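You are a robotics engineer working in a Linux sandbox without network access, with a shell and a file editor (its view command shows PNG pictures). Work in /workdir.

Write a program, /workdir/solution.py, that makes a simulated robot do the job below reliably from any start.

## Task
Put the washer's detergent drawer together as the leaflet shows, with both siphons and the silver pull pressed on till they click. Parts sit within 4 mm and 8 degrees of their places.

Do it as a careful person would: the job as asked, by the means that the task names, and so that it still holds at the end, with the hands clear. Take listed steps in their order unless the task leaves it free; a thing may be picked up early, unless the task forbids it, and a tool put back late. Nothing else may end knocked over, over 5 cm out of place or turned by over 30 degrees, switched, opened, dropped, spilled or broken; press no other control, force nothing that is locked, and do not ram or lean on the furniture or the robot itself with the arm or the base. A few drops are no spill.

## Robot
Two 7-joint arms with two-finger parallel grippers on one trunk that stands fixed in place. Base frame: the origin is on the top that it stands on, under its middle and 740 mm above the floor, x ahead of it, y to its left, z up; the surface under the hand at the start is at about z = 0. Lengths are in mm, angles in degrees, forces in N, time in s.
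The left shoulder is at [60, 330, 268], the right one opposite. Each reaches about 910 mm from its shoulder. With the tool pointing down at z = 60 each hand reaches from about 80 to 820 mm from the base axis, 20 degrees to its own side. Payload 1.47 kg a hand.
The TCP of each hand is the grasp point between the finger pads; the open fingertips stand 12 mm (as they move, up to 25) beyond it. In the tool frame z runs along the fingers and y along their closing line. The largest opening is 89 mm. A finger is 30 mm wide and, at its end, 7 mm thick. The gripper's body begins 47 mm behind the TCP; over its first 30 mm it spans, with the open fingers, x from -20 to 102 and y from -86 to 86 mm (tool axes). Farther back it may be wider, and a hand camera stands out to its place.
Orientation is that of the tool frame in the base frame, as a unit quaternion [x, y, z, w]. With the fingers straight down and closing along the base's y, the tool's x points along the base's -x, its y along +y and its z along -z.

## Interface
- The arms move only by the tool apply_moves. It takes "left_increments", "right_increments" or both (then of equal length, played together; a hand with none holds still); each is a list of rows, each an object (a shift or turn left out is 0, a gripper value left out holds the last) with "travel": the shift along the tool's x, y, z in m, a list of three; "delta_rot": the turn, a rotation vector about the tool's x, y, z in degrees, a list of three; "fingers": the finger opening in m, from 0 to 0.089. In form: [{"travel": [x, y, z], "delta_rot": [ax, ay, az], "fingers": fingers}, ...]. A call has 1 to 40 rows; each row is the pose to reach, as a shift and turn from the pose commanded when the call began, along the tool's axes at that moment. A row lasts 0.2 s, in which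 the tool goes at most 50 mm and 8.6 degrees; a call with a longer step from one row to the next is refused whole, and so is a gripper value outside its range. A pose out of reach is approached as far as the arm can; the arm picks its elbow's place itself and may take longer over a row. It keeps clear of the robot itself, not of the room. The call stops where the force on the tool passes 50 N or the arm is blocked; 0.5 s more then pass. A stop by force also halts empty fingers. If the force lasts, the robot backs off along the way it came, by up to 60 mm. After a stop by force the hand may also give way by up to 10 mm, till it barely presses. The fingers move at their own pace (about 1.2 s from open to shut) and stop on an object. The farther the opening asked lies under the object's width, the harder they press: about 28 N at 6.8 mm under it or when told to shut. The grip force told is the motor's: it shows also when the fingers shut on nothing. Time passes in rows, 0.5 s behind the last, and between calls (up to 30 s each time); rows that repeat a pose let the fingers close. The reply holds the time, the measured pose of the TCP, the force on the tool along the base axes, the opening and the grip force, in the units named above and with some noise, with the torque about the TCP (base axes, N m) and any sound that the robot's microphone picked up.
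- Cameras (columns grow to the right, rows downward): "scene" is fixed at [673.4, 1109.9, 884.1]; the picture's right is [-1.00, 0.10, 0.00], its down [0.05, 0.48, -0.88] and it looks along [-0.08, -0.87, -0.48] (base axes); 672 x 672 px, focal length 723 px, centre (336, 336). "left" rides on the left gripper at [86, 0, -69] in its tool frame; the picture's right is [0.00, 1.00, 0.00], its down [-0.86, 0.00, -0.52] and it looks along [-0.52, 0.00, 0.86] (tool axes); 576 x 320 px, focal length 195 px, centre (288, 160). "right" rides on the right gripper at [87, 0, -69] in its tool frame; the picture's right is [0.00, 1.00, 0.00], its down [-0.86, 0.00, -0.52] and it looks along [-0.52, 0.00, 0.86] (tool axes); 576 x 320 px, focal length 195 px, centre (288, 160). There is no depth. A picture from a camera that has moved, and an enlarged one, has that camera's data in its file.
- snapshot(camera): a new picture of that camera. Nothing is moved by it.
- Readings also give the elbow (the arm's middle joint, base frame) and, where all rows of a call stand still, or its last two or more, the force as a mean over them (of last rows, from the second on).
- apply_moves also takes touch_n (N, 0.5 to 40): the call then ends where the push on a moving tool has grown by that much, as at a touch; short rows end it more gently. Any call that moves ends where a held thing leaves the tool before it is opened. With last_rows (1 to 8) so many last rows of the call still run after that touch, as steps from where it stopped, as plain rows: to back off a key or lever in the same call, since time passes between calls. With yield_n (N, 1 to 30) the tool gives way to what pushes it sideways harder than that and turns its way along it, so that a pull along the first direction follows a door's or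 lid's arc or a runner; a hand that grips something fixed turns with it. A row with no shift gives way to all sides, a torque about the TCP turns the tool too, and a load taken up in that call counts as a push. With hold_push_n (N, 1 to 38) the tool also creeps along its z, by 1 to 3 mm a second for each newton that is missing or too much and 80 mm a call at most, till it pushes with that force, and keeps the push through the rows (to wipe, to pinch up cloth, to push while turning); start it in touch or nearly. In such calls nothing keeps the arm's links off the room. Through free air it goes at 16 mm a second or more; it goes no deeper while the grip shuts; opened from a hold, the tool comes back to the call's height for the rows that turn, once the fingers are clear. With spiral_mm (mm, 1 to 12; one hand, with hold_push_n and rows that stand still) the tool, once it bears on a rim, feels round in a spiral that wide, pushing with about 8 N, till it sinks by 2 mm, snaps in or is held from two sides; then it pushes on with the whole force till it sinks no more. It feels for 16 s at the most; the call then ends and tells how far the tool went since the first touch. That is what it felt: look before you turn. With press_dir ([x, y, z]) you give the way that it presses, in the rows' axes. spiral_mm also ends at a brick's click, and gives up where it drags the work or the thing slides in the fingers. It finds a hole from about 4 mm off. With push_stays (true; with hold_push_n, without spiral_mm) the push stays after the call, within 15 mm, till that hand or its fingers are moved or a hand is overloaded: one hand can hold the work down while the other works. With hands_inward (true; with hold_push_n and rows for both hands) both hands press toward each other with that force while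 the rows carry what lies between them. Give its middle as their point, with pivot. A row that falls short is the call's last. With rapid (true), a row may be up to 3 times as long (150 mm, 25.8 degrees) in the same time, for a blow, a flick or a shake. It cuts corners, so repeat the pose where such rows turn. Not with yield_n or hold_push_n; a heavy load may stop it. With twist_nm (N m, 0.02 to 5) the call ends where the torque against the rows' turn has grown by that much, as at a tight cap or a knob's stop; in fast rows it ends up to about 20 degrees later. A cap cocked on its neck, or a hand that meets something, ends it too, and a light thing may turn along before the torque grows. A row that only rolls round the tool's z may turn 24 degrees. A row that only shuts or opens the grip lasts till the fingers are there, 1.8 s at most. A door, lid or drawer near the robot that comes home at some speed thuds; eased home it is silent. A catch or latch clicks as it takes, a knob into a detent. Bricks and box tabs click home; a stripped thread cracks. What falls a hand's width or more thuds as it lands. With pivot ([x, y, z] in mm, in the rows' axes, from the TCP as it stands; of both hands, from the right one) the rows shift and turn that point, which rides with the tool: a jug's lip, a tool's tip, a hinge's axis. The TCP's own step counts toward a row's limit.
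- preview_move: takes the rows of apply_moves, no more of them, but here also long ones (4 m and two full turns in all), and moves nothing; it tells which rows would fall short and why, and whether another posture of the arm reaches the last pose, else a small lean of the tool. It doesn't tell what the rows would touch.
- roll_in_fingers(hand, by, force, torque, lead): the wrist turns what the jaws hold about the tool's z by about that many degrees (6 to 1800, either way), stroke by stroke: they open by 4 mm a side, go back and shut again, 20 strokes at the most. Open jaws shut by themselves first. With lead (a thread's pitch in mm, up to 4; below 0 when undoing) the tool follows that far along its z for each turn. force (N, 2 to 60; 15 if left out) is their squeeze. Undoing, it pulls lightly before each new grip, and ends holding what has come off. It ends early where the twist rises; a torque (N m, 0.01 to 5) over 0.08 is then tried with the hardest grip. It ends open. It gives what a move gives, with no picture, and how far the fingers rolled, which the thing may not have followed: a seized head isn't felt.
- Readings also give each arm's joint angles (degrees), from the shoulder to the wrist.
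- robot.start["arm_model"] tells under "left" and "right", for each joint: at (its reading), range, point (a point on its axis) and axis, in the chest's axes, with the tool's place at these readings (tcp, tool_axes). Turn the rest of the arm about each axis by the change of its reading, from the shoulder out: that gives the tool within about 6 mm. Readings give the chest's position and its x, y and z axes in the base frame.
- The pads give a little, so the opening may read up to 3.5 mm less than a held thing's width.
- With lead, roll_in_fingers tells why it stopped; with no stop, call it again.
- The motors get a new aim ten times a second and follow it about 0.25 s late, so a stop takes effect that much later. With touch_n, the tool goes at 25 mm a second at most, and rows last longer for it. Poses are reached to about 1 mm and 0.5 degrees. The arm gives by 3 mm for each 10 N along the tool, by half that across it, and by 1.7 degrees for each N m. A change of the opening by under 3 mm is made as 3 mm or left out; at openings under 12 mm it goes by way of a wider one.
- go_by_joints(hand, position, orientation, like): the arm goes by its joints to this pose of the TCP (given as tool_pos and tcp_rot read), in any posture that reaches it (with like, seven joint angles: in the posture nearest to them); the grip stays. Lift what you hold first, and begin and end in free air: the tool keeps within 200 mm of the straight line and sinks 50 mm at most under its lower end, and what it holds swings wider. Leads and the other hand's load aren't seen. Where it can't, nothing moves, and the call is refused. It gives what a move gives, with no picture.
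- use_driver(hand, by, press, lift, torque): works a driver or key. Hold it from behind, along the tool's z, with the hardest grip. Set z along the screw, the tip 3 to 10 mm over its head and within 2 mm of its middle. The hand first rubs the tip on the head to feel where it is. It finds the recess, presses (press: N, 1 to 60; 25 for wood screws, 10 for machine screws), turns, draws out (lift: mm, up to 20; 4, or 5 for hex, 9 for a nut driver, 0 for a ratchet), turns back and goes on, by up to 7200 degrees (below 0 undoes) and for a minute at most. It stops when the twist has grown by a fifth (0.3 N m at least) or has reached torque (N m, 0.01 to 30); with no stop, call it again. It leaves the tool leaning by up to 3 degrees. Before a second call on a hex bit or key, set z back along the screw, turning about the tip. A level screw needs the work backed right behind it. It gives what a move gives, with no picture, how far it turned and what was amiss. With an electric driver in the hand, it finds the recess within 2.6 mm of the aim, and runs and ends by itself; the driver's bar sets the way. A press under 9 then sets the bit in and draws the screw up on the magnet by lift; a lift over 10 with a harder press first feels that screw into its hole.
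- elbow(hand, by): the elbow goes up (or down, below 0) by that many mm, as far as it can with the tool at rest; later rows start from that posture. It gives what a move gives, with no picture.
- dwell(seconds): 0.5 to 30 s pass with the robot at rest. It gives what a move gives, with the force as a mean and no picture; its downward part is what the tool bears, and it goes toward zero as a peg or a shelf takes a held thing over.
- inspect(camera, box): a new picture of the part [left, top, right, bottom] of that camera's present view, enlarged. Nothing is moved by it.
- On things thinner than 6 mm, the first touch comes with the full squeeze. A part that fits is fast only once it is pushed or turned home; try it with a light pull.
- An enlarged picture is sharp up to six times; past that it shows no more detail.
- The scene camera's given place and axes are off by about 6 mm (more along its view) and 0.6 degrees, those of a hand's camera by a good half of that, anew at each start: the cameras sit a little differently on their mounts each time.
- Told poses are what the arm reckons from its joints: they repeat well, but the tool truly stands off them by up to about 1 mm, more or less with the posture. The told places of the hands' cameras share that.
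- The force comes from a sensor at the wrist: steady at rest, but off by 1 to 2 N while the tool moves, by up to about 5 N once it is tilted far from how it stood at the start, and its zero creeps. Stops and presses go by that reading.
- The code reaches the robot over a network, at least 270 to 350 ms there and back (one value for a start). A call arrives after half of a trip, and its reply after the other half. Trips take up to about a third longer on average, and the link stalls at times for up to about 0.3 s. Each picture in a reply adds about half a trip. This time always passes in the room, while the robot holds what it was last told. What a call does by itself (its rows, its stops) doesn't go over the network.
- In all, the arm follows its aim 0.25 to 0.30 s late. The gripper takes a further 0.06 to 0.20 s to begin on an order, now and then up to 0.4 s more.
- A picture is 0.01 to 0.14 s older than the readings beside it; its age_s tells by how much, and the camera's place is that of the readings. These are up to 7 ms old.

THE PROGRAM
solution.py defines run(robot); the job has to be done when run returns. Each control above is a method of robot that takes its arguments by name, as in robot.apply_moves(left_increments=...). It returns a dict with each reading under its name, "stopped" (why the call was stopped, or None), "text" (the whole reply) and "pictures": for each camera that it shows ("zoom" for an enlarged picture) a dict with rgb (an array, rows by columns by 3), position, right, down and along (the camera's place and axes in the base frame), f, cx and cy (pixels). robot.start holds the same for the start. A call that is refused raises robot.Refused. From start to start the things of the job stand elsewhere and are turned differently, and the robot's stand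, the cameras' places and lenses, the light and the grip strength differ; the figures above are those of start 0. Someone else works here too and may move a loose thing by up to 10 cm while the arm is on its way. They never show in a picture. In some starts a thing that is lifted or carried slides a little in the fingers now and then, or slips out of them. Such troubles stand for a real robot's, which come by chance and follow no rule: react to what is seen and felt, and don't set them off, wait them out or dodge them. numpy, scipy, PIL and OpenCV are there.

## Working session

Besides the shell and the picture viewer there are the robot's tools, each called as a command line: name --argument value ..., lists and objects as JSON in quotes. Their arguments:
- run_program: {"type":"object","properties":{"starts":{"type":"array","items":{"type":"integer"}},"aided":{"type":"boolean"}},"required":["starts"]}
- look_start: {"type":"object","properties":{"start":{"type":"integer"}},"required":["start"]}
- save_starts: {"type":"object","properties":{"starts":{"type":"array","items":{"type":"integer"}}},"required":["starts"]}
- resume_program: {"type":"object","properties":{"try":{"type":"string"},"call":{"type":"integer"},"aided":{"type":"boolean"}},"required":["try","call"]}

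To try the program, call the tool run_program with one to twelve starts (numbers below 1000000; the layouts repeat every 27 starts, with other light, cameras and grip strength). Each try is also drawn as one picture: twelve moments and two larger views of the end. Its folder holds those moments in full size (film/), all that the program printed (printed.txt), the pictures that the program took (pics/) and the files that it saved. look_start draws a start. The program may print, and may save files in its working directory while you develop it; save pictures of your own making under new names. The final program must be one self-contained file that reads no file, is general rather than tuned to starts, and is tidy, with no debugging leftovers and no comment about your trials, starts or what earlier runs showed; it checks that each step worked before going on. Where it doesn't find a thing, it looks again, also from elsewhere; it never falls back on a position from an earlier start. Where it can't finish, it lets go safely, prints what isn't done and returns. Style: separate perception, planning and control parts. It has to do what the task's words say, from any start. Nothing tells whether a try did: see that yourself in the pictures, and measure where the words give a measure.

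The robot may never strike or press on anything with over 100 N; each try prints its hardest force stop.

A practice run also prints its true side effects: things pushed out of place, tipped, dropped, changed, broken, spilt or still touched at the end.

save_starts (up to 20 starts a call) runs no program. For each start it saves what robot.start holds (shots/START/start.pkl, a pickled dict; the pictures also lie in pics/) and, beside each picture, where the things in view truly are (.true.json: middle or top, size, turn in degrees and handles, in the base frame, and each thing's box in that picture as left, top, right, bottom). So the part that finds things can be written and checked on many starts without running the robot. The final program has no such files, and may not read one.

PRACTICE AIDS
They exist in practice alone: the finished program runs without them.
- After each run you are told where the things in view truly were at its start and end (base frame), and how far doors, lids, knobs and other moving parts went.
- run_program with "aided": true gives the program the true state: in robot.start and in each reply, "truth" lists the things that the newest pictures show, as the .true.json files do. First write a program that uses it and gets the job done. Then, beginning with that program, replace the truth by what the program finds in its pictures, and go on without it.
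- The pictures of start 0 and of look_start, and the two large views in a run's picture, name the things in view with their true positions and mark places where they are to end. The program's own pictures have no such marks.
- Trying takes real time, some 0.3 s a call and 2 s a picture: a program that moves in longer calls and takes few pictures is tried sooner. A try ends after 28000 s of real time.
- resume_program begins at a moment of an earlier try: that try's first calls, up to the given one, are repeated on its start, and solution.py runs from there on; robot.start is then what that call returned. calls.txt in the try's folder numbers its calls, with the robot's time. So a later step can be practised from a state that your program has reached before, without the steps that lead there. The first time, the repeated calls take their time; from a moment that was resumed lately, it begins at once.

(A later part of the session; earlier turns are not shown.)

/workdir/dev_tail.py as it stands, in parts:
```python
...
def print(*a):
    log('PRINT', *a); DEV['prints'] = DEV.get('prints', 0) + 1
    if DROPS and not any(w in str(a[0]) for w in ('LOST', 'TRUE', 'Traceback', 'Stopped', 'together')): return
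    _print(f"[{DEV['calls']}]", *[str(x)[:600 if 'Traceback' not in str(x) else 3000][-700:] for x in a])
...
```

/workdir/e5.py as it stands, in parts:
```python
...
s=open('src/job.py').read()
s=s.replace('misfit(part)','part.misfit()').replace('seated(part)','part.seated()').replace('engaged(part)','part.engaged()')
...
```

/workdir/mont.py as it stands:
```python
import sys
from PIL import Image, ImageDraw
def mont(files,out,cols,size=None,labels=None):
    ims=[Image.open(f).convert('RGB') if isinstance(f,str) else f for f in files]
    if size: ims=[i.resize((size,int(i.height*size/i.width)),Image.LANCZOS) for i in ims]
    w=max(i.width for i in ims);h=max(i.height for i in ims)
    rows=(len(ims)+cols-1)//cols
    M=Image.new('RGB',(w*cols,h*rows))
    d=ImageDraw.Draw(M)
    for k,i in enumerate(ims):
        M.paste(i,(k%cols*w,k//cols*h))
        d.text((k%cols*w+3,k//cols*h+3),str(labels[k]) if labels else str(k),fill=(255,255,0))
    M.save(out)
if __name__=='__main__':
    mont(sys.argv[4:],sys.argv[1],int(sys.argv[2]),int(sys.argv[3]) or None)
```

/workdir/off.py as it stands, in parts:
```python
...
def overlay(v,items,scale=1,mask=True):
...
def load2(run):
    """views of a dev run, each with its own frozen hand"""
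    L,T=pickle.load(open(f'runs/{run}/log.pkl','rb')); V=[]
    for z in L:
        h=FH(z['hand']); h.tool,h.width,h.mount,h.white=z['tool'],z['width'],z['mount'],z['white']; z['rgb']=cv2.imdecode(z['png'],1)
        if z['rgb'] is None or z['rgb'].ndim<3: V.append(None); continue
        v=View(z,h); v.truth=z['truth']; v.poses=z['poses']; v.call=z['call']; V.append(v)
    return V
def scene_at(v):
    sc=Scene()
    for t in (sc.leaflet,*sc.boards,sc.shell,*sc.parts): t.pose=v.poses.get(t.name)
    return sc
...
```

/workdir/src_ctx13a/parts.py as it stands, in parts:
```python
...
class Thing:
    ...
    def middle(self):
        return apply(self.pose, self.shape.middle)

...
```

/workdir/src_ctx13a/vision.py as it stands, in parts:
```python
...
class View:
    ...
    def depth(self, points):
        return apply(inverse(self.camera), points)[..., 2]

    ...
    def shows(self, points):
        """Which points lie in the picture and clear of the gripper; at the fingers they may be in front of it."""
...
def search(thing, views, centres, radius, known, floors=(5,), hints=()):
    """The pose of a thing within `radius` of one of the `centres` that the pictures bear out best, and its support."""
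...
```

```bash
cd /workdir && export OMP_NUM_THREADS=1 OPENBLAS_NUM_THREADS=1 && cat build.py && sed -n 1,200p dev_tail.py && python build.py dev -
```

```text
"""build.py final | dev [stop_at] [state.pkl]"""
import os,sys,base64,re,zlib
src=''.join(open(f'/workdir/src/{f}.py').read() for f in 'geom parts vision scene kin room grasp hand look job'.split())
if sys.argv[1]=='final':
    src=''.join(l for l in src.splitlines(True) if not l.rstrip().endswith('# dev')).replace(' as e:',':')
else:
    stop=sys.argv[2] if len(sys.argv)>2 and sys.argv[2]!='-' else ''
    res=base64.b64encode(zlib.compress(open(sys.argv[3],'rb').read())).decode() if len(sys.argv)>3 else ''
    src+=open('/workdir/dev_tail.py').read().replace("pickle.loads(__import__('base64').b64decode(RESUME))","pickle.loads(__import__('zlib').decompress(__import__('base64').b64decode(RESUME)))")+f'STOP_AT={stop!r}\nRESUME={res!r}\nDROPS={os.environ.get("DROPS","")!r}\nSEED={os.environ.get("SEED",0)}\n'
    if os.environ.get('DROPS'): src=src.replace('for _ in range(20):','for _ in range(11):').replace('or 6 in setbacks','or 3 in setbacks').replace('        for _ in range(3):\n            for part in parts','        for _ in range(1):\n            for part in parts')
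compile(src,'solution.py','exec'); open('/workdir/solution.py','w').write(src); print(len(src.splitlines()),'lines')


# ---- development harness (never part of the final program)
import pickle, time, traceback, copy, os
np.set_printoptions(precision=2, suppress=True, linewidth=220)
DEV = dict(calls=0, truth={}, time=0, views=[], t0=time.time())
TN = {'shell': 'detergent drawer shell', 'leaflet': 'detergent drawer leaflet', 'front panel': 'drawer front panel', 'silver pull': 'silver drawer pull'}
def _fmt(a):
    if isinstance(a, (float, np.floating)): return f'{a:.2f}'
    if isinstance(a, list): return '[' + ' '.join(_fmt(x) for x in a) + ']'
    return ' '.join(str(a).split())
_print = print
def log(*a):
    with open('log.txt', 'a') as f: _print(f"[{DEV['calls']} v{len(DEV['views']) - 1} {DEV['time']:.0f}s]", *map(_fmt, a), file=f)
def print(*a):
    log('PRINT', *a); DEV['prints'] = DEV.get('prints', 0) + 1
    if DROPS and not any(w in str(a[0]) for w in ('LOST', 'TRUE', 'Traceback', 'Stopped', 'together')): return
    _print(f"[{DEV['calls']}]", *[str(x)[:600 if 'Traceback' not in str(x) else 3000][-700:] for x in a])
def verdict():
    T = DEV['truth']; s = T.get('detergent drawer shell')
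    if not s: return
    sc = Scene(); R = turn(Z, s['yaw']); sc.shell.pose = pose(s['centre'] - R @ sc.shell.shape.middle, R); out = []
    for p in sc.parts:
        p.pose = p.base.pose @ pose(p.seat); t = T.get(TN.get(p.name, p.name))
        if t:
            d = np.linalg.norm(p.middle - t['centre']); y = abs((t['yaw'] - s['yaw'] + 180 / p.twins) % (360 / p.twins) - 180 / p.twins) * (p.twins < 3)
            out.append((d, max(y, t['tilt']), p.name))
    print('TRUE worst', f"{max(out)[0]:.1f} mm {max(out)[2]}, {max(o[1] for o in out):.0f} deg; off:", [o[2] for o in out if o[0] > 3.5 or o[1] > 7], f'real {time.time() - DEV["t0"]:.0f}s')
def truth(t, at):
    tr = DEV['truth'].get(TN.get(t.name, t.name))
    if not tr or at is None: return ''
    d = apply(at, t.shape.middle) - tr['centre']
    return f"|T d={np.round(d, 1)} tilt {angle(at[:3, 2], Z):.0f}/{tr['tilt']:.0f} dyaw {(yaw_of(at) - tr['yaw'] + 180 / t.twins) % (360 / t.twins) - 180 / t.twins:.1f}"
def describe(tr):
    g, a, b = tr.grip, tr.taking, tr.leaving
    if not b: return f"{tr.reach.hand.name} PASS cost {tr.cost:.1f} grip {g.cost:.1f} w{g.width:.0f} pick tilt {angle(a.tool[:3, 2], -Z):.0f} open {a.opening} c{a.cost:.1f} skims {g.skims}"
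    return (f"{tr.reach.hand.name} to seat cost {tr.cost:.1f} grip {g.cost:.1f} w{g.width:.0f} pick tilt {angle(a.tool[:3, 2], -Z):.0f} camup {a.tool[2, 0] > 0} open {a.opening} c{a.cost:.1f}"
            f" | place tilt {angle(b.tool[:3, 2], -Z):.0f} open {b.opening} drop {b.drop} c{b.cost:.1f}")
class Spy:
    def __init__(s, robot): s._r = robot; s.start = robot.start; s.Refused = robot.Refused; s._see(robot.start)
    def _see(s, r):
        DEV['time'] = r.get('time', DEV['time'])
        for t in r.get('truth') or []: 
            o = DEV['truth'].get(t['name']); DEV['truth'][t['name']] = t
            if o and ('leaflet' in t['name'] or 'board' in t['name'] or 'shell' in t['name']) and np.linalg.norm(np.subtract(o['centre'], t['centre'])) > 3.5: log('SHIFT', t['name'], o['centre'], t['centre'])
    def __getattr__(s, name):
        def call(**k):
            r = getattr(s._r, name)(**k); s._see(r); DEV['calls'] += 1
            if r.get('stopped') and ('touch_n' not in k or 'changed by as much' not in r['stopped']) and 'spiral_mm' not in k: log('STOPPED', name, r['stopped'])
            tr = DEV['truth'].get('detergent drawer leaflet')
            if tr and 'job' in DEV and 'left_joint angles' in r:
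                lf = DEV['job'].scene.leaflet; R = turn(Z, tr['yaw']); inv = inverse(pose(tr['centre'] - R @ lf.shape.middle, R))
                for h in DEV['job'].arms.hands:
                    q = np.array(r[h.name + '_joint angles']); d = lf.shape.distance(apply(inv, h.arm.housing(q))).min()
                    if d < DEV.get('near', 15) - 1: DEV['near'] = d; log('NEAR LEAFLET', name, h.name, d, q)
            for key in r:
                if ('sound' in key or 'heard' in key) and r[key]: log('SOUND', key, r[key])
            return r
        return call
_view_init = View.__init__
def _logged_init(s, picture, hand):
    _view_init(s, picture, hand)
    z = {k: v for k, v in picture.items() if k != 'rgb'}
    z.update(png=cv2.imencode('.png', picture['rgb'])[1], hand=hand.name, tool=hand.tool, width=hand.width, mount=hand.mount, white=hand.white, call=DEV['calls'], truth=dict(DEV['truth']),
             poses={t.name: t.pose for t in DEV['job'].scene.known() + [p for p in DEV['job'].scene.parts if p.held]} if 'job' in DEV else {})
    s.index = len(DEV['views']); DEV['views'].append(z)
View.__init__ = _logged_init
def checkpoint(job, tag):
    state = dict(calls=DEV['calls'], things={t.name: (t.pose, getattr(t, 'fitted', False)) for t in job.scene.known()}, start=DEV['start'],
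                 hands={h.name: (h.mount, h.white, h.home, h.tool, h.joints, h.width) for h in job.arms.hands})
    pickle.dump(state, open(f'state_{DEV["calls"]}.pkl', 'wb')); log('CHECKPOINT', tag, f'real {time.time() - DEV["t0"]:.0f}s')
_job_init, _fit_part, _prepare, _run = Job.__init__, Job.fit_part, Job.prepare, run
def _init(s, robot): _job_init(s, robot); DEV['job'] = s
def _fit(s, part):
    if part.fitted: return
    if STOP_AT and STOP_AT in part.name: raise Setback('dev stop')
    if DROPS and part.name in DEV.setdefault('lost', []): return
    checkpoint(s, part.name)
    try: _fit_part(s, part)
    except Setback:
        if not DROPS: raise
        DEV['lost'].append(part.name); print('LOST', part.name, DEV['truth'].get(TN.get(part.name, part.name), {}).get('centre'))
        if s.arms.loaded(): s.withdraw()
def _resume(s):
    st = DEV['state']
    for t in (s.scene.leaflet, *s.scene.boards, s.scene.shell, *s.scene.parts):
        if t.name in st['things']: t.pose, t.fitted = st['things'][t.name]; t.clicked = t.fitted and t.clicks
    for h in s.arms.hands: h.mount, h.white, h.home, h.tool, h.joints, h.width = st['hands'][h.name]
    DEV['calls'] = st['calls']
    if st.get('live'):
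        for h in s.arms.hands: h._note(DEV['live'])
        for p in s.scene.parts: p.tried = [np.eye(4)] * (p.fitted or p.name in st['live'])
Job.__init__, Job.fit_part = _init, _fit
_swing, _settle = Hand.swing, Hand.settle
def _due(h, *phases):
    if not DROPS or not h.part or h.part.name in DEV.setdefault('dropped', set()) or not any(d in h.part.name for d in DROPS.split(',')): return False
    return DEV.setdefault('phase', {}).setdefault(h.part.name, DEV['rng'].choice(['lift', 'swing', 'swing', 'swing', 'over', 'near'])) in phases
def _drop(h):
    p = h.part; DEV['dropped'].add(p.name); h.set_fingers(h.width + 12); h.rise(20); h.set_fingers(0)
    log('DROP', p.name, DEV['phase'][p.name], apply(inverse(DEV['job'].scene.shell.pose), p.middle)); raise Setback('dev drop')
def _sw(h, posture, splits=3):
    if _due(h, 'lift'): _drop(h)
    if _due(h, 'swing') and DEV['rng'].random() < 0.4: _swing(h, h.joints + DEV['rng'].uniform(0.1, 0.95) * (posture - h.joints)); _drop(h)
    _swing(h, posture, splits)
def _se(h, *a):
    if _due(h, 'over', 'swing'): _drop(h)
    _settle(h, *a)
    if _due(h, 'near'): _drop(h)
Hand.swing, Hand.settle = _sw, _se
def run(robot):
    DEV['rng'] = np.random.default_rng(int(abs(robot.start['left_tool_pos'][0]) * 10) + SEED)
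    spy = Spy(robot); DEV['live'] = robot.start
    if RESUME:
        DEV['state'] = pickle.loads(__import__('base64').b64decode(RESUME)); spy.start = DEV['state']['start']; Job.prepare = _resume
    DEV['start'] = {k: v for k, v in spy.start.items() if k not in ('text', 'truth', 'pictures')}
    DEV['start']['pictures'] = {n: dict(p, rgb=np.zeros(p['rgb'].shape, bool)[..., :1].astype(np.uint8)) for n, p in spy.start['pictures'].items() if n != 'scene'}
    try: _run(spy)
    except Exception: print(traceback.format_exc())
    verdict(); log('END', f'real {time.time() - DEV["t0"]:.0f}s')
    pickle.dump((DEV['views'], DEV['truth']), open('log.pkl', 'wb'))
2662 lines
```

run_program --starts '[2024,2025]' --aided true

```text
start 2024: the program ran to its end; ended at 1118 s after 593 calls; force stops 0; side effects: none; picture: runs/043_start2024/film.png
truly, at the start (base frame, mm): detergent drawer shell middle [568.0, 41.0, 20.0], turned -75.0 degrees; teal flap middle [615.0, -156.0, 35.0], turned 88.0 degrees; dark sieve middle [612.0, -256.0, 35.0], turned 88.0 degrees; orange flap middle [618.0, 237.0, 35.0], turned 90.0 degrees; gel cup middle [486.0, 228.0, 32.0], turned 23.0 degrees; slotted cover middle [493.0, 344.0, 26.0], turned -134.0 degrees; release catch middle [582.0, 270.0, 32.0], turned 167.0 degrees; drawer front panel middle [476.0, -203.0, 43.0], turned 73.0 degrees; blue siphon middle [670.0, 202.0, 14.0], turned 75.0 degrees; pink siphon middle [652.0, 294.0, 20.0], turned 37.0 degrees; silver drawer pull middle [657.0, -280.0, 19.0], turned 104.0 degrees; insert board middle [533.0, 287.0, 11.0], turned 90.0 degrees; detergent drawer leaflet middle [222.0, -6.0, 133.0], turned 106.0 degrees
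truly, at the end (base frame, mm): detergent drawer shell middle [572.0, 40.0, 20.0], turned -76.0 degrees; teal flap middle [562.0, 89.0, 31.0], turned 104.0 degrees; dark sieve middle [628.0, 105.0, 31.0], turned 104.0 degrees; orange flap middle [562.0, -25.0, 31.0], turned 104.0 degrees; gel cup middle [504.0, 74.0, 28.0], turned -76.0 degrees; slotted cover middle [519.0, 16.0, 44.0], turned 104.0 degrees; release catch middle [599.0, 36.0, 28.0], turned 103.0 degrees; drawer front panel middle [456.0, 12.0, 36.0], turned -76.0 degrees; blue siphon middle [650.0, 49.0, 32.0], turned 117.0 degrees; pink siphon middle [640.0, -5.0, 32.0], turned 97.0 degrees; silver drawer pull middle [447.0, 10.0, 60.0], turned -76.0 degrees
[593] The drawer is put together.
[593] TRUE worst 2.0 mm silver pull, 2 deg; off: [] real 1340s

start 2025: the program ran to its end; ended at 1344 s after 674 calls; force stops 0; side effects: none; picture: runs/043_start2025/film.png
truly, at the start (base frame, mm): detergent drawer shell middle [566.0, 53.0, 20.0], turned -104.0 degrees; teal flap middle [616.0, -166.0, 35.0], turned 86.0 degrees; dark sieve middle [608.0, -266.0, 35.0], turned 86.0 degrees; orange flap middle [615.0, 245.0, 35.0], turned 90.0 degrees; gel cup middle [528.0, 301.0, 32.0], turned 2.0 degrees; slotted cover middle [406.0, 353.0, 22.0], turned 49.0 degrees; release catch middle [535.0, 230.0, 32.0], turned -110.0 degrees; drawer front panel middle [438.0, -204.0, 43.0], turned 86.0 degrees; blue siphon middle [577.0, 240.0, 18.0], turned -152.0 degrees; pink siphon middle [614.0, 349.0, 20.0], turned 79.0 degrees; silver drawer pull middle [667.0, -334.0, 17.0], turned 139.0 degrees; detergent drawer leaflet middle [230.0, -41.0, 133.0], turned 102.0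 degrees; insert board middle [530.0, 295.0, 11.0], turned 90.0 degrees
truly, at the end (base frame, mm): detergent drawer shell middle [570.0, 55.0, 20.0], turned -104.0 degrees; teal flap middle [583.0, 104.0, 31.0], turned -103.0 degrees; dark sieve middle [649.0, 88.0, 31.0], turned 77.0 degrees; orange flap middle [531.0, 2.0, 31.0], turned 76.0 degrees; gel cup middle [525.0, 118.0, 28.0], turned -104.0 degrees; slotted cover middle [511.0, 59.0, 44.0], turned 76.0 degrees; release catch middle [592.0, 40.0, 28.0], turned -103.0 degrees; drawer front panel middle [454.0, 83.0, 36.0], turned -104.0 degrees; blue siphon middle [643.0, 27.0, 32.0], turned 57.0 degrees; pink siphon middle [609.0, -16.0, 32.0], turned 44.0 degrees; silver drawer pull middle [446.0, 85.0, 60.0], turned -104.0 degrees
[189] The pink siphon: it is no longer there.
[674] The drawer is put together.
[674] TRUE worst 1.8 mm dark sieve, 1 deg; off: [] real 1663s
```

```bash
cd /workdir && for r in 043_start2024 043_start2025; do echo $r; grep -A2 -E "MOVED|PRINT" runs/$r/log.txt | cut -c1-160; done; python build.py final && awk 'length>120' solution.py; grep -n "log(" solution.py; rm -rf src_ctx14a; cp -r src src_ctx14a; cp solution.py final_ctx14a.py
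```

```text
043_start2024
[92 v42 228s] MOVED shell 0.31 905.50 |T d=[-0.9 -0.8 -0. ] tilt 0/0 dyaw -0.1
[99 v45 245s] find shell 130 0.61 [2.27 2.27 1.57 1.28] |T d=[-1.1 -0.4 -0. ] tilt 0/0 dyaw -0.1
[101 v47 245s] recheck blue siphon 0.64 158.00 |T d=[-1.3 -0.2 -0.1] tilt 74/75 dyaw 0.4
--
[101 v47 245s] MOVED gel cup 0.22 160.00 |T d=[-0.6 -1.2 -0.6] tilt 2/0 dyaw 0.9
[108 v50 260s] find gel cup 38 0.72 [2.76 2.76 2.76 2.76] |T d=[-1.2 -1.2 -0.3] tilt 0/0 dyaw 0.3
[110 v52 260s] recheck front panel 0.47 283.00 |T d=[-0.5 0.8 0.2] tilt 0/0 dyaw 0.4
--
[216 v80 456s] MOVED shell 0.29 796.50 |T d=[-1.6 -1. -0.4] tilt 0/0 dyaw -0.4
[222 v83 467s] find shell 130 0.72 [2.52 2.52 1.41 1.35] |T d=[-0.8 -1. -0. ] tilt 0/0 dyaw -0.5
[224 v85 467s] recheck orange flap 0.50 131.50 |T d=[-0.7 -0.8 -0.4] tilt 1/0 dyaw 1.5
--
[512 v182 962s] MOVED insert board 0.24 86.50 |T d=[-0.6 -1.1 -0. ] tilt 0/0 dyaw -0.1
[518 v185 976s] find insert board 130 0.69 [2.38 2.38 2.17 1.38] |T d=[-0.8 -0.7 -0. ] tilt 0/0 dyaw -0.0
[520 v187 976s] recheck panel board 0.50 463.50 |T d=[ 0.8 1.1 -0. ] tilt 0/0 dyaw 0.7
--
[593 v210 1118s] PRINT The drawer is put together.
[593 v210 1118s] PRINT TRUE worst 2.0 mm silver pull, 2 deg; off: [] real 1340s
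[593 v210 1118s] END real 1340s
043_start2025
[93 v40 236s] MOVED dark sieve 0.12 113.00 |T d=[ 152.3 -107.2 -0.2] tilt 90/0 dyaw -47.1
[100 v43 248s] find dark sieve 38 0.49 [1.48 1.39 1.38 1.38] |T d=[171.9 -68.8 -2.3] tilt 107/0 dyaw -44.4
[106 v46 260s] find dark sieve 170 0.60 [1.61 1.56 1.56 1.55] |T d=[ 294.9 -207.8 2.5] tilt 94/0 dyaw 55.4
--
[189 v82 448s] PRINT The pink siphon: it is no longer there.
[197 v85 459s] find pink siphon 38 0.80 [2.45 2.45 2.45 2.45] |T d=[ 0.2 0.7 -0.1] tilt 87/87 dyaw -1.8
[199 v87 459s] recheck leaflet 0.49 110.00 |T d=[-2.9 0.1 -0.7] tilt 0/0 dyaw -0.5
--
[438 v160 910s] MOVED shell 0.32 759.50 |T d=[-1. -1.1 0.6] tilt 0/0 dyaw 0.1
[447 v163 933s] find shell 130 0.55 [1.87 1.87 1.20 1.04] |T d=[ 0.2 -0.4 0. ] tilt 0/0 dyaw 0.2
[449 v165 933s] recheck slotted cover 0.72 162.00 |T d=[ 0. -0.3 1.1] tilt 14/14 dyaw 0.6
--
[674 v232 1343s] PRINT The drawer is put together.
[674 v232 1343s] PRINT TRUE worst 1.8 mm dark sieve, 1 deg; off: [] real 1663s
[674 v232 1343s] END real 1663s
2504 lines
567:        return np.log(cv2.GaussianBlur(self.rgb.astype(np.float32), (0, 0), 0.8) + 20)
771:        sigma, kept = 1.3 ** round(np.log(max(sigma, 1.0)) / np.log(1.3)), self.maps[k]
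```

```bash
cd /workdir && sed -n 1,60p runs/043_start2025/log.txt | cut -c1-170; grep -h "find dark sieve 2[48]0" runs/0[234]*/log.txt | grep -E "v(1|2|3)[0-9] " | sed 's/.*find dark sieve//' | awk '{print}' | sort -k2,2n | cut -c1-110 | head -120
```

```text
[18 v7 31s] find insert board 550 0.57 [1.98 1.90 1.81 1.80] |T d=[-0.9 5.8 0. ] tilt 0/0 dyaw -0.2
[18 v7 31s] find panel board 550 0.57 [2.21 1.98 1.48 1.33] |T d=[-1. 4.8 -0. ] tilt 0/0 dyaw 0.1
[18 v7 31s] find shell 550 0.36 [1.66 1.20 1.05 0.98] |T d=[-0.9 6.3 0. ] tilt 0/0 dyaw -0.2
[18 v7 31s] find leaflet 550 0.59 [1.72 1.37 1.18 1.00] |T d=[-2.5 1.4 -0.7] tilt 0/0 dyaw 0.3
[27 v11 72s] calibrate right [0.56 0.67 0.61 0.59] [ 2.42 -0.17 2.53 -0.17 0.31 0.26] |T d=[-0.4 -0.8 0. ] tilt 0/0 dyaw -0.4
[45 v18 108s] calibrate left [0.49 0.59 0.63 0.56] [2.33 0.99 1.35 0.17 0.4 0.04] |T d=[0.8 0.3 0. ] tilt 0/0 dyaw -0.3
[51 v21 118s] boards [[0.58 0.47] [0.31 0.42]]
[51 v21 118s] find leaflet 30 0.59 [1.75 1.75 1.05 0.61] |T d=[-2.9 0.1 -0.7] tilt 0/0 dyaw -0.5
[51 v21 118s] recheck insert board 0.72 1334.00 |T d=[0.2 0. 0. ] tilt 0/0 dyaw -0.0
[51 v21 118s] recheck panel board 0.63 1962.50 |T d=[-0.7 -0.7 0. ] tilt 0/0 dyaw -0.1
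[51 v21 118s] recheck leaflet 0.63 653.00 |T d=[-2.9 0.1 -0.7] tilt 0/0 dyaw -0.5
[51 v21 118s] find pink siphon 240 0.59 [1.97 1.97 1.97 1.97] |T d=[ 1. 1.2 -0.2] tilt 90/87 dyaw 0.6
[51 v21 118s] find blue siphon 240 0.50 [1.82 1.82 1.82 1.82] |T d=[-0.2 0. -0.3] tilt 86/87 dyaw -0.1
[51 v21 118s] find release catch 240 0.60 [2.16 2.16 2.16 2.16] |T d=[-0. -0.1 1.2] tilt 1/0 dyaw 1.4
[51 v21 118s] find orange flap 240 0.57 [1.97 1.97 1.96 1.96] |T d=[ 0.1 -0.8 -0.6] tilt 1/0 dyaw -0.0
[51 v21 118s] find teal flap 240 0.58 [2.23 2.19 2.18 2.16] |T d=[-0.6 -1. 1.7] tilt 0/0 dyaw -0.1
[51 v21 118s] find slotted cover 240 0.58 [2.00 2.00 2.00 1.95] |T d=[ 0. -0.3 1.1] tilt 14/14 dyaw 0.6
[51 v21 118s] find gel cup 240 0.56 [2.03 2.02 2.01 2.01] |T d=[ 0.1 0.7 -0.4] tilt 2/0 dyaw -0.3
[51 v21 118s] find front panel 240 0.60 [2.11 2.10 2.10 2.10] |T d=[-0.3 -0.9 0.6] tilt 0/0 dyaw -0.1
[51 v21 118s] find dark sieve 240 0.49 [1.73 1.71 1.71 1.71] |T d=[ 1.4 -0.5 -0.1] tilt 3/0 dyaw 0.0
[51 v21 118s] find dark sieve 280 0.65 [1.79 1.79 1.79 1.77] |T d=[ 152.3 -107.2 -0.2] tilt 90/0 dyaw -47.1
[51 v21 118s] find silver pull 240 0.44 [1.20 1.19 1.18 1.15] |T d=[-220.1 185.9 7.8] tilt 87/8 dyaw 126.6
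[51 v21 118s] find silver pull 280 0.46 [1.23 1.19 1.19 1.09] |T d=[-220. 185.7 7.8] tilt 87/8 dyaw 126.6
[51 v21 118s] find silver pull 38 0 [1.23 1.19 1.19 1.09] 
[51 v21 118s] find silver pull 170 0 [1.23 1.19 1.19 1.09] 
[51 v21 118s] find silver pull 38 0 [1.23 1.19 1.19 1.09] 
[52 v21 152s] off posture [ 69.5 -0.8 -68. 116.1 -0.9 64. -88.1] [ 88.79 -2.05 -86.77 115.82 -2.27 64.31 -87. ]
[74 v30 193s] find silver pull 280 0.48 [1.47 1.44 1.37 1.34] |T d=[-0.3 0.3 1.9] tilt 4/8 dyaw 0.7
[82 v33 223s] find silver pull 38 0.73 [2.35 2.35 2.34 2.29] |T d=[-1. -1.3 -0.1] tilt 8/8 dyaw 0.2
[84 v35 223s] CHECKPOINT pink siphon real 312s
[91 v38 236s] find pink siphon 38 0.79 [2.48 2.48 2.48 2.48] |T d=[0.8 0.4 0.2] tilt 86/87 dyaw -0.6
[93 v40 236s] recheck leaflet 0.50 108.00 |T d=[-2.9 0.1 -0.7] tilt 0/0 dyaw -0.5
[93 v40 236s] recheck insert board 0.75 251.00 |T d=[0.2 0. 0. ] tilt 0/0 dyaw -0.0
[93 v40 236s] recheck panel board 0.76 230.00 |T d=[-0.7 -0.7 0. ] tilt 0/0 dyaw -0.1
[93 v40 236s] recheck shell 0.41 853.50 |T d=[0.8 0.3 0. ] tilt 0/0 dyaw -0.3
[93 v40 236s] recheck blue siphon 0.46 120.50 |T d=[-0.2 0. -0.3] tilt 86/87 dyaw -0.1
[93 v40 236s] recheck release catch 0.62 141.50 |T d=[-0. -0.1 1.2] tilt 1/0 dyaw 1.4
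[93 v40 236s] recheck orange flap 0.51 90.00 |T d=[ 0.1 -0.8 -0.6] tilt 1/0 dyaw -0.0
[93 v40 236s] recheck teal flap 0.56 98.50 |T d=[-0.6 -1. 1.7] tilt 0/0 dyaw -0.1
[93 v40 236s] MOVED dark sieve 0.12 113.00 |T d=[ 152.3 -107.2 -0.2] tilt 90/0 dyaw -47.1
[100 v43 248s] find dark sieve 38 0.49 [1.48 1.39 1.38 1.38] |T d=[171.9 -68.8 -2.3] tilt 107/0 dyaw -44.4
[106 v46 260s] find dark sieve 170 0.60 [1.61 1.56 1.56 1.55] |T d=[ 294.9 -207.8 2.5] tilt 94/0 dyaw 55.4
[112 v49 272s] find dark sieve 38 0.42 [1.22 1.21 1.21 1.20] |T d=[ 287.4 -188.2 -4.4] tilt 83/0 dyaw -61.0
[135 v58 317s] find dark sieve 280 0.60 [1.56 1.55 1.54 1.48] |T d=[-97. 664.6 -5.5] tilt 7/0 dyaw -86.0
[142 v61 343s] find dark sieve 38 0.36 [1.24 1.20 1.20 1.17] |T d=[-53.1 666.3 -3.9] tilt 90/0 dyaw 5.6
[176 v76 406s] find dark sieve 550 0.49 [1.66 1.65 1.65 1.65] |T d=[-0.6 -1.4 -0.8] tilt 0/0 dyaw -0.1
[182 v79 431s] find dark sieve 38 0.81 [2.50 2.50 2.50 2.50] |T d=[-0.3 -0.6 -0.2] tilt 0/0 dyaw -0.1
[184 v81 431s] recheck slotted cover 0.65 156.50 |T d=[ 0. -0.3 1.1] tilt 14/14 dyaw 0.6
[184 v81 431s] recheck gel cup 0.60 170.00 |T d=[ 0.1 0.7 -0.4] tilt 2/0 dyaw -0.3
[184 v81 431s] recheck front panel 0.73 241.50 |T d=[-0.3 -0.9 0.6] tilt 0/0 dyaw -0.1
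[184 v81 431s] recheck silver pull 0.63 155.00 |T d=[-1. -1.3 -0.1] tilt 8/8 dyaw 0.2
[184 v81 431s] plan left to seat cost 10.5 grip 0.3 w25 pick tilt 19 camup False open 41 c1.8 | place tilt 67 open 41 drop 4 c3.3
[189 v82 448s] in view 106.50
[189 v82 448s] confirm pink siphon 0.10 [ 0.44 -0.25 -0.07 0. 0. 0.13] |T d=[17.3 25.2 0.2] tilt 86/87 dyaw -7.4
[189 v82 448s] PRINT The pink siphon: it is no longer there.
[197 v85 459s] find pink siphon 38 0.80 [2.45 2.45 2.45 2.45] |T d=[ 0.2 0.7 -0.1] tilt 87/87 dyaw -1.8
[199 v87 459s] recheck leaflet 0.49 110.00 |T d=[-2.9 0.1 -0.7] tilt 0/0 dyaw -0.5
[199 v87 459s] recheck insert board 0.76 189.00 |T d=[0.2 0. 0. ] tilt 0/0 dyaw -0.0
[199 v87 459s] recheck panel board 0.79 218.50 |T d=[-0.7 -0.7 0. ] tilt 0/0 dyaw -0.1
[199 v87 459s] recheck shell 0.40 792.00 |T d=[0.8 0.3 0. ] tilt 0/0 dyaw -0.3
 240 0.45 [1.61 1.61 1.60 1.60] |T d=[-1.4 -2.8 0.6] tilt 3/0 dyaw -0.1
 240 0.46 [1.54 1.48 1.48 1.48] |T d=[-0.4 -0. -3.4] tilt 1/0 dyaw 1.1
 240 0.46 [1.57 1.56 1.55 1.55] |T d=[ 0.9 -0.3 -1.8] tilt 2/0 dyaw -1.9
 240 0.46 [1.61 1.59 1.59 1.59] |T d=[ 0.3 -0.3 -2.2] tilt 1/0 dyaw -0.2
 280 0.46 [1.57 1.57 1.56 1.55] |T d=[ 0.9 -0.3 -1.8] tilt 2/0 dyaw -1.9
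 280 0.46 [1.60 1.60 1.60 1.60] |T d=[ 0.4 -0.3 -2.2] tilt 1/0 dyaw -0.2
 280 0.46 [1.62 1.61 1.61 1.60] |T d=[-1.5 -2.9 0.6] tilt 3/0 dyaw -0.2
 240 0.47 [1.75 1.74 1.69 1.68] |T d=[ 0.6 -0.4 -1.3] tilt 1/0 dyaw -0.3
 280 0.47 [1.75 1.75 1.74 1.73] |T d=[ 0.6 -0.4 -1.3] tilt 1/0 dyaw -0.3
 240 0.48 [1.56 1.56 1.56 1.56] |T d=[ 1.8 0.9 -1. ] tilt 2/0 dyaw 0.1
 240 0.48 [1.69 1.69 1.68 1.68] |T d=[-0.2 -1.5 -2.2] tilt 1/0 dyaw 0.3
 280 0.48 [1.56 1.56 1.56 1.56] |T d=[ 1.8 0.9 -1. ] tilt 2/0 dyaw 0.1
 280 0.48 [1.59 1.58 1.57 1.54] |T d=[-0.3 0. -0.6] tilt 0/0 dyaw 1.1
 280 0.48 [1.69 1.68 1.68 1.68] |T d=[ 0.6 -1.1 -0.7] tilt 0/0 dyaw -0.0
 280 0.48 [1.69 1.69 1.69 1.68] |T d=[-0.2 -1.5 -2.2] tilt 1/0 dyaw 0.3
 240 0.49 [1.59 1.59 1.59 1.59] |T d=[-0.2 -0.2 -2.8] tilt 2/0 dyaw 0.8
 240 0.49 [1.67 1.67 1.67 1.66] |T d=[ 1.5 0.6 -1.9] tilt 2/0 dyaw 1.4
 240 0.49 [1.70 1.69 1.68 1.68] |T d=[ 0.8 -1.1 -2.7] tilt 1/0 dyaw 0.3
 240 0.49 [1.73 1.71 1.71 1.71] |T d=[ 1.4 -0.5 -0.1] tilt 3/0 dyaw 0.0
 280 0.49 [1.68 1.67 1.67 1.67] |T d=[ 1.6 0.6 -1.9] tilt 2/0 dyaw 1.5
 280 0.49 [1.82 1.82 1.82 1.75] |T d=[ 1.8 -0.8 -0.7] tilt 5/0 dyaw 1.1
 240 0.50 [1.71 1.71 1.71 1.71] |T d=[1.2 0. 0.1] tilt 3/0 dyaw -0.9
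 240 0.50 [1.83 1.82 1.82 1.76] |T d=[ 1.8 -0.7 -0.7] tilt 5/0 dyaw 1.1
 240 0.50 [1.83 1.82 1.82 1.82] |T d=[-1.4 -0.6 1.5] tilt 3/0 dyaw -1.5
 280 0.50 [1.71 1.71 1.71 1.71] |T d=[ 1.2 -0. 0.1] tilt 3/0 dyaw -0.9
 280 0.50 [1.83 1.83 1.83 1.83] |T d=[-1.5 -0.6 1.4] tilt 3/0 dyaw -1.6
 240 0.51 [1.61 1.61 1.59 1.53] |T d=[0. 0.7 0.2] tilt 5/0 dyaw -0.8
 240 0.51 [1.63 1.63 1.63 1.63] |T d=[1. 1.2 1.3] tilt 1/0 dyaw 0.3
 240 0.51 [1.64 1.64 1.64 1.64] |T d=[ 1.8 0.2 -0.3] tilt 2/0 dyaw -0.3
 240 0.51 [1.66 1.65 1.64 1.64] |T d=[ 0.9 1.2 -0.3] tilt 1/0 dyaw 0.6
 240 0.51 [1.69 1.68 1.68 1.68] |T d=[1.3 0.7 0.7] tilt 3/0 dyaw 0.6
 240 0.51 [1.75 1.73 1.73 1.73] |T d=[ 1.4 1.2 -0.1] tilt 1/0 dyaw 0.3
 240 0.51 [1.75 1.75 1.74 1.74] |T d=[ 0.8 -0.9 -2.3] tilt 1/0 dyaw -1.3
 240 0.51 [1.85 1.85 1.84 1.84] |T d=[-1.1 0.2 -2.8] tilt 2/0 dyaw -0.5
 240 0.51 [1.86 1.84 1.84 1.82] |T d=[ 1.5 -0.4 -2.4] tilt 1/0 dyaw 0.0
 240 0.51 [1.86 1.86 1.86 1.85] |T d=[-0.2 -1.1 -2.2] tilt 3/0 dyaw 0.2
 240 0.51 [1.94 1.94 1.93 1.93] |T d=[ 0.7 -0.9 -0.6] tilt 4/0 dyaw -0.1
 240 0.51 [1.96 1.96 1.96 1.96] |T d=[-0.5 0.1 -1.2] tilt 2/0 dyaw -0.1
 240 0.52 [1.87 1.87 1.87 1.87] |T d=[1.3 0.5 0.6] tilt 2/0 dyaw -0.2
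 280 0.52 [1.65 1.65 1.65 1.59] |T d=[ 0.9 -0.7 -2.8] tilt 3/0 dyaw 0.5
 240 0.53 [1.78 1.77 1.77 1.77] |T d=[ 0. 0. -0.4] tilt 1/0 dyaw -0.3
 240 0.53 [1.79 1.78 1.78 1.78] |T d=[-0.1 -0.4 -0.8] tilt 1/0 dyaw -0.9
 240 0.53 [1.80 1.79 1.79 1.79] |T d=[ 1.6 0.8 -0.9] tilt 2/0 dyaw -0.5
 240 0.53 [1.81 1.81 1.81 1.81] |T d=[ 1.4 0.5 -1. ] tilt 2/0 dyaw -0.6
 240 0.53 [1.85 1.85 1.85 1.85] |T d=[ 0.8 1.2 -0.9] tilt 1/0 dyaw -0.3
 240 0.53 [1.88 1.88 1.88 1.87] |T d=[ 0.6 1. -0.4] tilt 1/0 dyaw 0.8
 240 0.53 [1.89 1.88 1.88 1.88] |T d=[-0.2 -1.7 -1.7] tilt 1/0 dyaw -1.8
 240 0.53 [1.92 1.92 1.91 1.91] |T d=[ 0.5 0.8 -0.9] tilt 0/0 dyaw 0.4
 240 0.53 [1.93 1.92 1.92 1.92] |T d=[-0. 1.1 -0.7] tilt 3/0 dyaw 0.5
 240 0.54 [1.82 1.82 1.81 1.80] |T d=[ 1. 0.7 -1. ] tilt 1/0 dyaw -0.2
 240 0.54 [1.89 1.89 1.87 1.87] |T d=[ 2.8 -1. -2.3] tilt 1/0 dyaw 0.7
 240 0.55 [1.81 1.80 1.80 1.79] |T d=[-0.2 -1.8 -3. ] tilt 2/0 dyaw -0.4
 240 0.55 [1.82 1.82 1.82 1.78] |T d=[-1.3 -1.4 -2.1] tilt 1/0 dyaw 0.5
 240 0.55 [1.83 1.83 1.83 1.83] |T d=[ 1.3 -0.3 -2.6] tilt 1/0 dyaw -0.5
 240 0.55 [1.86 1.86 1.86 1.86] |T d=[ 0.7 -0.6 0.4] tilt 2/0 dyaw -0.8
 240 0.55 [1.90 1.89 1.89 1.89] |T d=[ 0.8 -0.1 2.1] tilt 0/0 dyaw -0.0
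 240 0.55 [1.91 1.87 1.86 1.86] |T d=[ 0.4 -0.6 -0.1] tilt 2/0 dyaw -0.0
 240 0.55 [1.92 1.91 1.91 1.91] |T d=[ 0.6 1.2 -0.3] tilt 1/0 dyaw 0.3
 240 0.55 [1.93 1.92 1.92 1.92] |T d=[ 1.2 -0.5 -1.1] tilt 0/0 dyaw 0.3
 240 0.55 [1.94 1.94 1.94 1.93] |T d=[-0.1 -0.8 -1.5] tilt 2/0 dyaw -0.1
 240 0.55 [1.94 1.94 1.94 1.94] |T d=[ 0.1 0.3 -0.3] tilt 1/0 dyaw -0.3
 240 0.55 [1.95 1.95 1.94 1.94] |T d=[ 1.5 -0.1 -0.7] tilt 1/0 dyaw -0.0
 240 0.55 [1.97 1.97 1.97 1.97] |T d=[ 2.2 0.1 -0.2] tilt 1/0 dyaw -1.0
 240 0.55 [2.00 2.00 2.00 2.00] |T d=[-0.4 0.3 -1.6] tilt 0/0 dyaw -0.1
 240 0.55 [2.02 2.02 2.02 2.01] |T d=[-0.5 0.2 -1.5] tilt 0/0 dyaw -0.5
 240 0.56 [1.92 1.91 1.91 1.91] |T d=[-0.3 0.5 -1.1] tilt 3/0 dyaw 0.5
 240 0.56 [1.92 1.92 1.92 1.92] |T d=[ 0.5 0.6 -1.7] tilt 2/0 dyaw 0.8
 240 0.56 [1.94 1.93 1.93 1.93] |T d=[ 1.5 -0. -2.2] tilt 2/0 dyaw 0.7
 240 0.56 [1.96 1.96 1.96 1.95] |T d=[-1. -0.6 -0.5] tilt 2/0 dyaw -0.4
 240 0.56 [2.00 1.99 1.98 1.97] |T d=[-0.3 -0.2 -0.8] tilt 1/0 dyaw -0.4
 240 0.56 [2.02 2.02 2.02 2.01] |T d=[-0.3 1.1 0.7] tilt 3/0 dyaw -1.0
 240 0.57 [1.93 1.93 1.93 1.93] |T d=[ 1.1 0.6 -2.5] tilt 2/0 dyaw 1.2
 240 0.58 [1.90 1.89 1.89 1.89] |T d=[ 0.3 -0.6 -1. ] tilt 1/0 dyaw -0.3
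 240 0.58 [1.96 1.96 1.95 1.95] |T d=[ 0.3 1.1 -0.8] tilt 1/0 dyaw 0.4
 240 0.58 [1.96 1.96 1.96 1.96] |T d=[-1.1 -0.4 -0.6] tilt 1/0 dyaw -0.5
 240 0.58 [2.05 2.05 2.05 2.05] |T d=[-0.3 -0.6 -0.6] tilt 1/0 dyaw 0.2
 240 0.59 [1.93 1.93 1.93 1.93] |T d=[-0. 0.2 -0.6] tilt 1/0 dyaw -0.1
 240 0.59 [1.95 1.94 1.94 1.94] |T d=[ 0.1 0.4 -0.7] tilt 1/0 dyaw 0.0
 240 0.59 [2.00 2.00 1.99 1.99] |T d=[ 1.2 -2.1 -2.6] tilt 1/0 dyaw 0.3
 240 0.59 [2.01 2.01 2.01 2.01] |T d=[ 1.3 -1.9 -0.8] tilt 0/0 dyaw -0.2
 240 0.59 [2.06 2.06 2.06 2.06] |T d=[ 0. -0.4 -0.6] tilt 1/0 dyaw -0.7
 240 0.60 [1.92 1.92 1.91 1.91] |T d=[-1.2 -0.1 -1.1] tilt 0/0 dyaw 0.6
 240 0.60 [1.95 1.94 1.94 1.93] |T d=[ 0.4 1.1 -1. ] tilt 1/0 dyaw -0.9
 240 0.60 [2.02 2.02 2.01 2.01] |T d=[-0.6 -0.6 -0.8] tilt 3/0 dyaw 0.1
 240 0.60 [2.03 2.03 2.03 2.03] |T d=[ 0.3 -1.1 -0.7] tilt 1/0 dyaw 0.4
 240 0.61 [1.98 1.98 1.98 1.98] |T d=[-1. -0.7 -0.8] tilt 2/0 dyaw -0.4
 240 0.61 [2.02 2.01 2.01 2.01] |T d=[-0.8 0.7 0.4] tilt 2/0 dyaw 0.5
 240 0.61 [2.08 2.08 2.07 2.07] |T d=[-0.3 -0.2 -0.4] tilt 2/0 dyaw -0.0
 240 0.61 [2.10 2.10 2.10 2.10] |T d=[ 0.2 0.6 -0.4] tilt 1/0 dyaw 0.4
 240 0.62 [2.04 2.04 2.04 2.03] |T d=[ 1.3 -0.6 -2. ] tilt 2/0 dyaw -0.9
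 240 0.62 [2.13 2.13 2.13 2.12] |T d=[ 1. -0. 0.1] tilt 1/0 dyaw -0.2
 240 0.63 [1.66 1.64 1.64 1.62] |T d=[101.5 -99.2 -3.1] tilt 93/0 dyaw 70.8
 240 0.63 [2.01 2.01 2.00 2.00] |T d=[ 0.7 0.2 -0. ] tilt 5/0 dyaw 1.3
 240 0.63 [2.04 2.04 2.04 2.04] |T d=[-0.2 -0.8 -1. ] tilt 0/0 dyaw 0.0
 280 0.65 [1.79 1.79 1.79 1.77] |T d=[ 152.3 -107.2 -0.2] tilt 90/0 dyaw -47.1
```

```bash
cd /workdir && diff -rq src src_ctx14a; cat > t95.py <<'E'
import re,glob,collections,numpy as np
C=collections.Counter(); bad=[]
for f in sorted(glob.glob('runs/*/log.txt')):
    n=int(f[5:8]) if f[5:8].isdigit() else 0
    if n<20: continue
    first={}
    for l in open(f):
        if 'CHECKPOINT' in l: break
        m=re.search(r'find (.+?) (240|280) (-?[\d.]+) \[([\d.-]+).*\|T d=\[(.*?)\] tilt (\d+)/(\d+)',l)
        if m:
            ok=np.linalg.norm([float(x) for x in m[5].split()])<8; s=float(m[3])
            if m[2]=='240':
                first[m[1]]=ok; C[m[1],'first',bool(ok),'sure' if s>=0.5 else 'doubt']+=1
                if not ok and s>=0.5: bad.append((f,l[:130]))
            elif m[1] in first:
                C[m[1],'second',bool(first.pop(m[1])),bool(ok),'sure' if s>=0.55 else 'doubt']+=1
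for k in sorted(C,key=str): print(k,C[k])
for b in bad: print(b)
E
python t95.py
```

```text
('blue siphon', 'first', True, 'doubt') 11
('blue siphon', 'first', True, 'sure') 79
('blue siphon', 'second', True, True, 'doubt') 11
('dark sieve', 'first', False, 'sure') 1
('dark sieve', 'first', True, 'doubt') 11
('dark sieve', 'first', True, 'sure') 70
('dark sieve', 'second', True, False, 'sure') 1
('dark sieve', 'second', True, True, 'doubt') 13
('front panel', 'first', True, 'doubt') 1
('front panel', 'first', True, 'sure') 81
('front panel', 'second', True, True, 'doubt') 1
('gel cup', 'first', True, 'doubt') 1
('gel cup', 'first', True, 'sure') 82
('gel cup', 'second', True, True, 'doubt') 1
('orange flap', 'first', True, 'doubt') 6
('orange flap', 'first', True, 'sure') 80
('orange flap', 'second', True, True, 'doubt') 7
('pink siphon', 'first', True, 'doubt') 8
('pink siphon', 'first', True, 'sure') 83
('pink siphon', 'second', True, True, 'doubt') 8
('release catch', 'first', True, 'doubt') 6
('release catch', 'first', True, 'sure') 80
('release catch', 'second', True, True, 'doubt') 6
('silver pull', 'first', False, 'doubt') 6
('silver pull', 'first', False, 'sure') 2
('silver pull', 'first', True, 'doubt') 12
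('silver pull', 'first', True, 'sure') 60
('silver pull', 'second', False, False, 'doubt') 5
('silver pull', 'second', False, True, 'doubt') 1
('silver pull', 'second', False, True, 'sure') 1
('silver pull', 'second', True, True, 'doubt') 13
('slotted cover', 'first', False, 'doubt') 4
('slotted cover', 'first', False, 'sure') 1
('slotted cover', 'first', True, 'doubt') 7
('slotted cover', 'first', True, 'sure') 72
('slotted cover', 'second', False, False, 'doubt') 2
('slotted cover', 'second', False, True, 'doubt') 2
('slotted cover', 'second', True, False, 'doubt') 3
('slotted cover', 'second', True, True, 'doubt') 4
('teal flap', 'first', True, 'doubt') 1
('teal flap', 'first', True, 'sure') 85
('teal flap', 'second', True, True, 'doubt') 1
('runs/022_start18/log.txt', '[54 v21 132s] find silver pull 240 0.50 [1.57 1.57 1.56 1.54] |T d=[0.8 8. 3.2] tilt 3/0 dyaw 179.4\n')
('runs/025_start105/log.txt', '[54 v21 129s] find silver pull 240 0.61 [2.17 2.15 2.15 2.15] |T d=[-0.9 9.5 4.5] tilt 5/55 dyaw 179.5\n')
('runs/026_start27/log.txt', '[50 v21 111s] find slotted cover 240 0.52 [1.67 1.64 1.64 1.61] |T d=[-7.7 6.2 -5.2] tilt 10/14 dyaw -0.8\n')
('runs/029_start14/log.txt', '[66 v27 177s] find dark sieve 240 0.63 [1.66 1.64 1.64 1.62] |T d=[101.5 -99.2 -3.1] tilt 93/0 dyaw 70.8\n')
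```

```bash
cd /workdir && export OMP_NUM_THREADS=1 OPENBLAS_NUM_THREADS=1 && cat > t96.py <<'E'
exec(open('off.py').read())
V=load2('043_start2025')
sc=scene_at(V[34]); s=[p for p in sc.parts if 'sieve' in p.name][0]
ids=[i for i in range(8,22) if V[i].shows(s.middle[None])[0] and V[i].depth(s.middle)>0]
print(ids,s.middle)
ims=[overlay(V[i],[(s.shape,s.pose)],2,mask=False) for i in ids[:3]]+[overlay(V[i],[(s.shape,s.pose)],1,mask=False) for i in (41,42,43)]
mont(ims,'pics/m.png',3,640,ids[:3]+[41,42,43])
E
python t96.py
```

```text
[9, 16] [ 760.31 -373.25   34.83]
```

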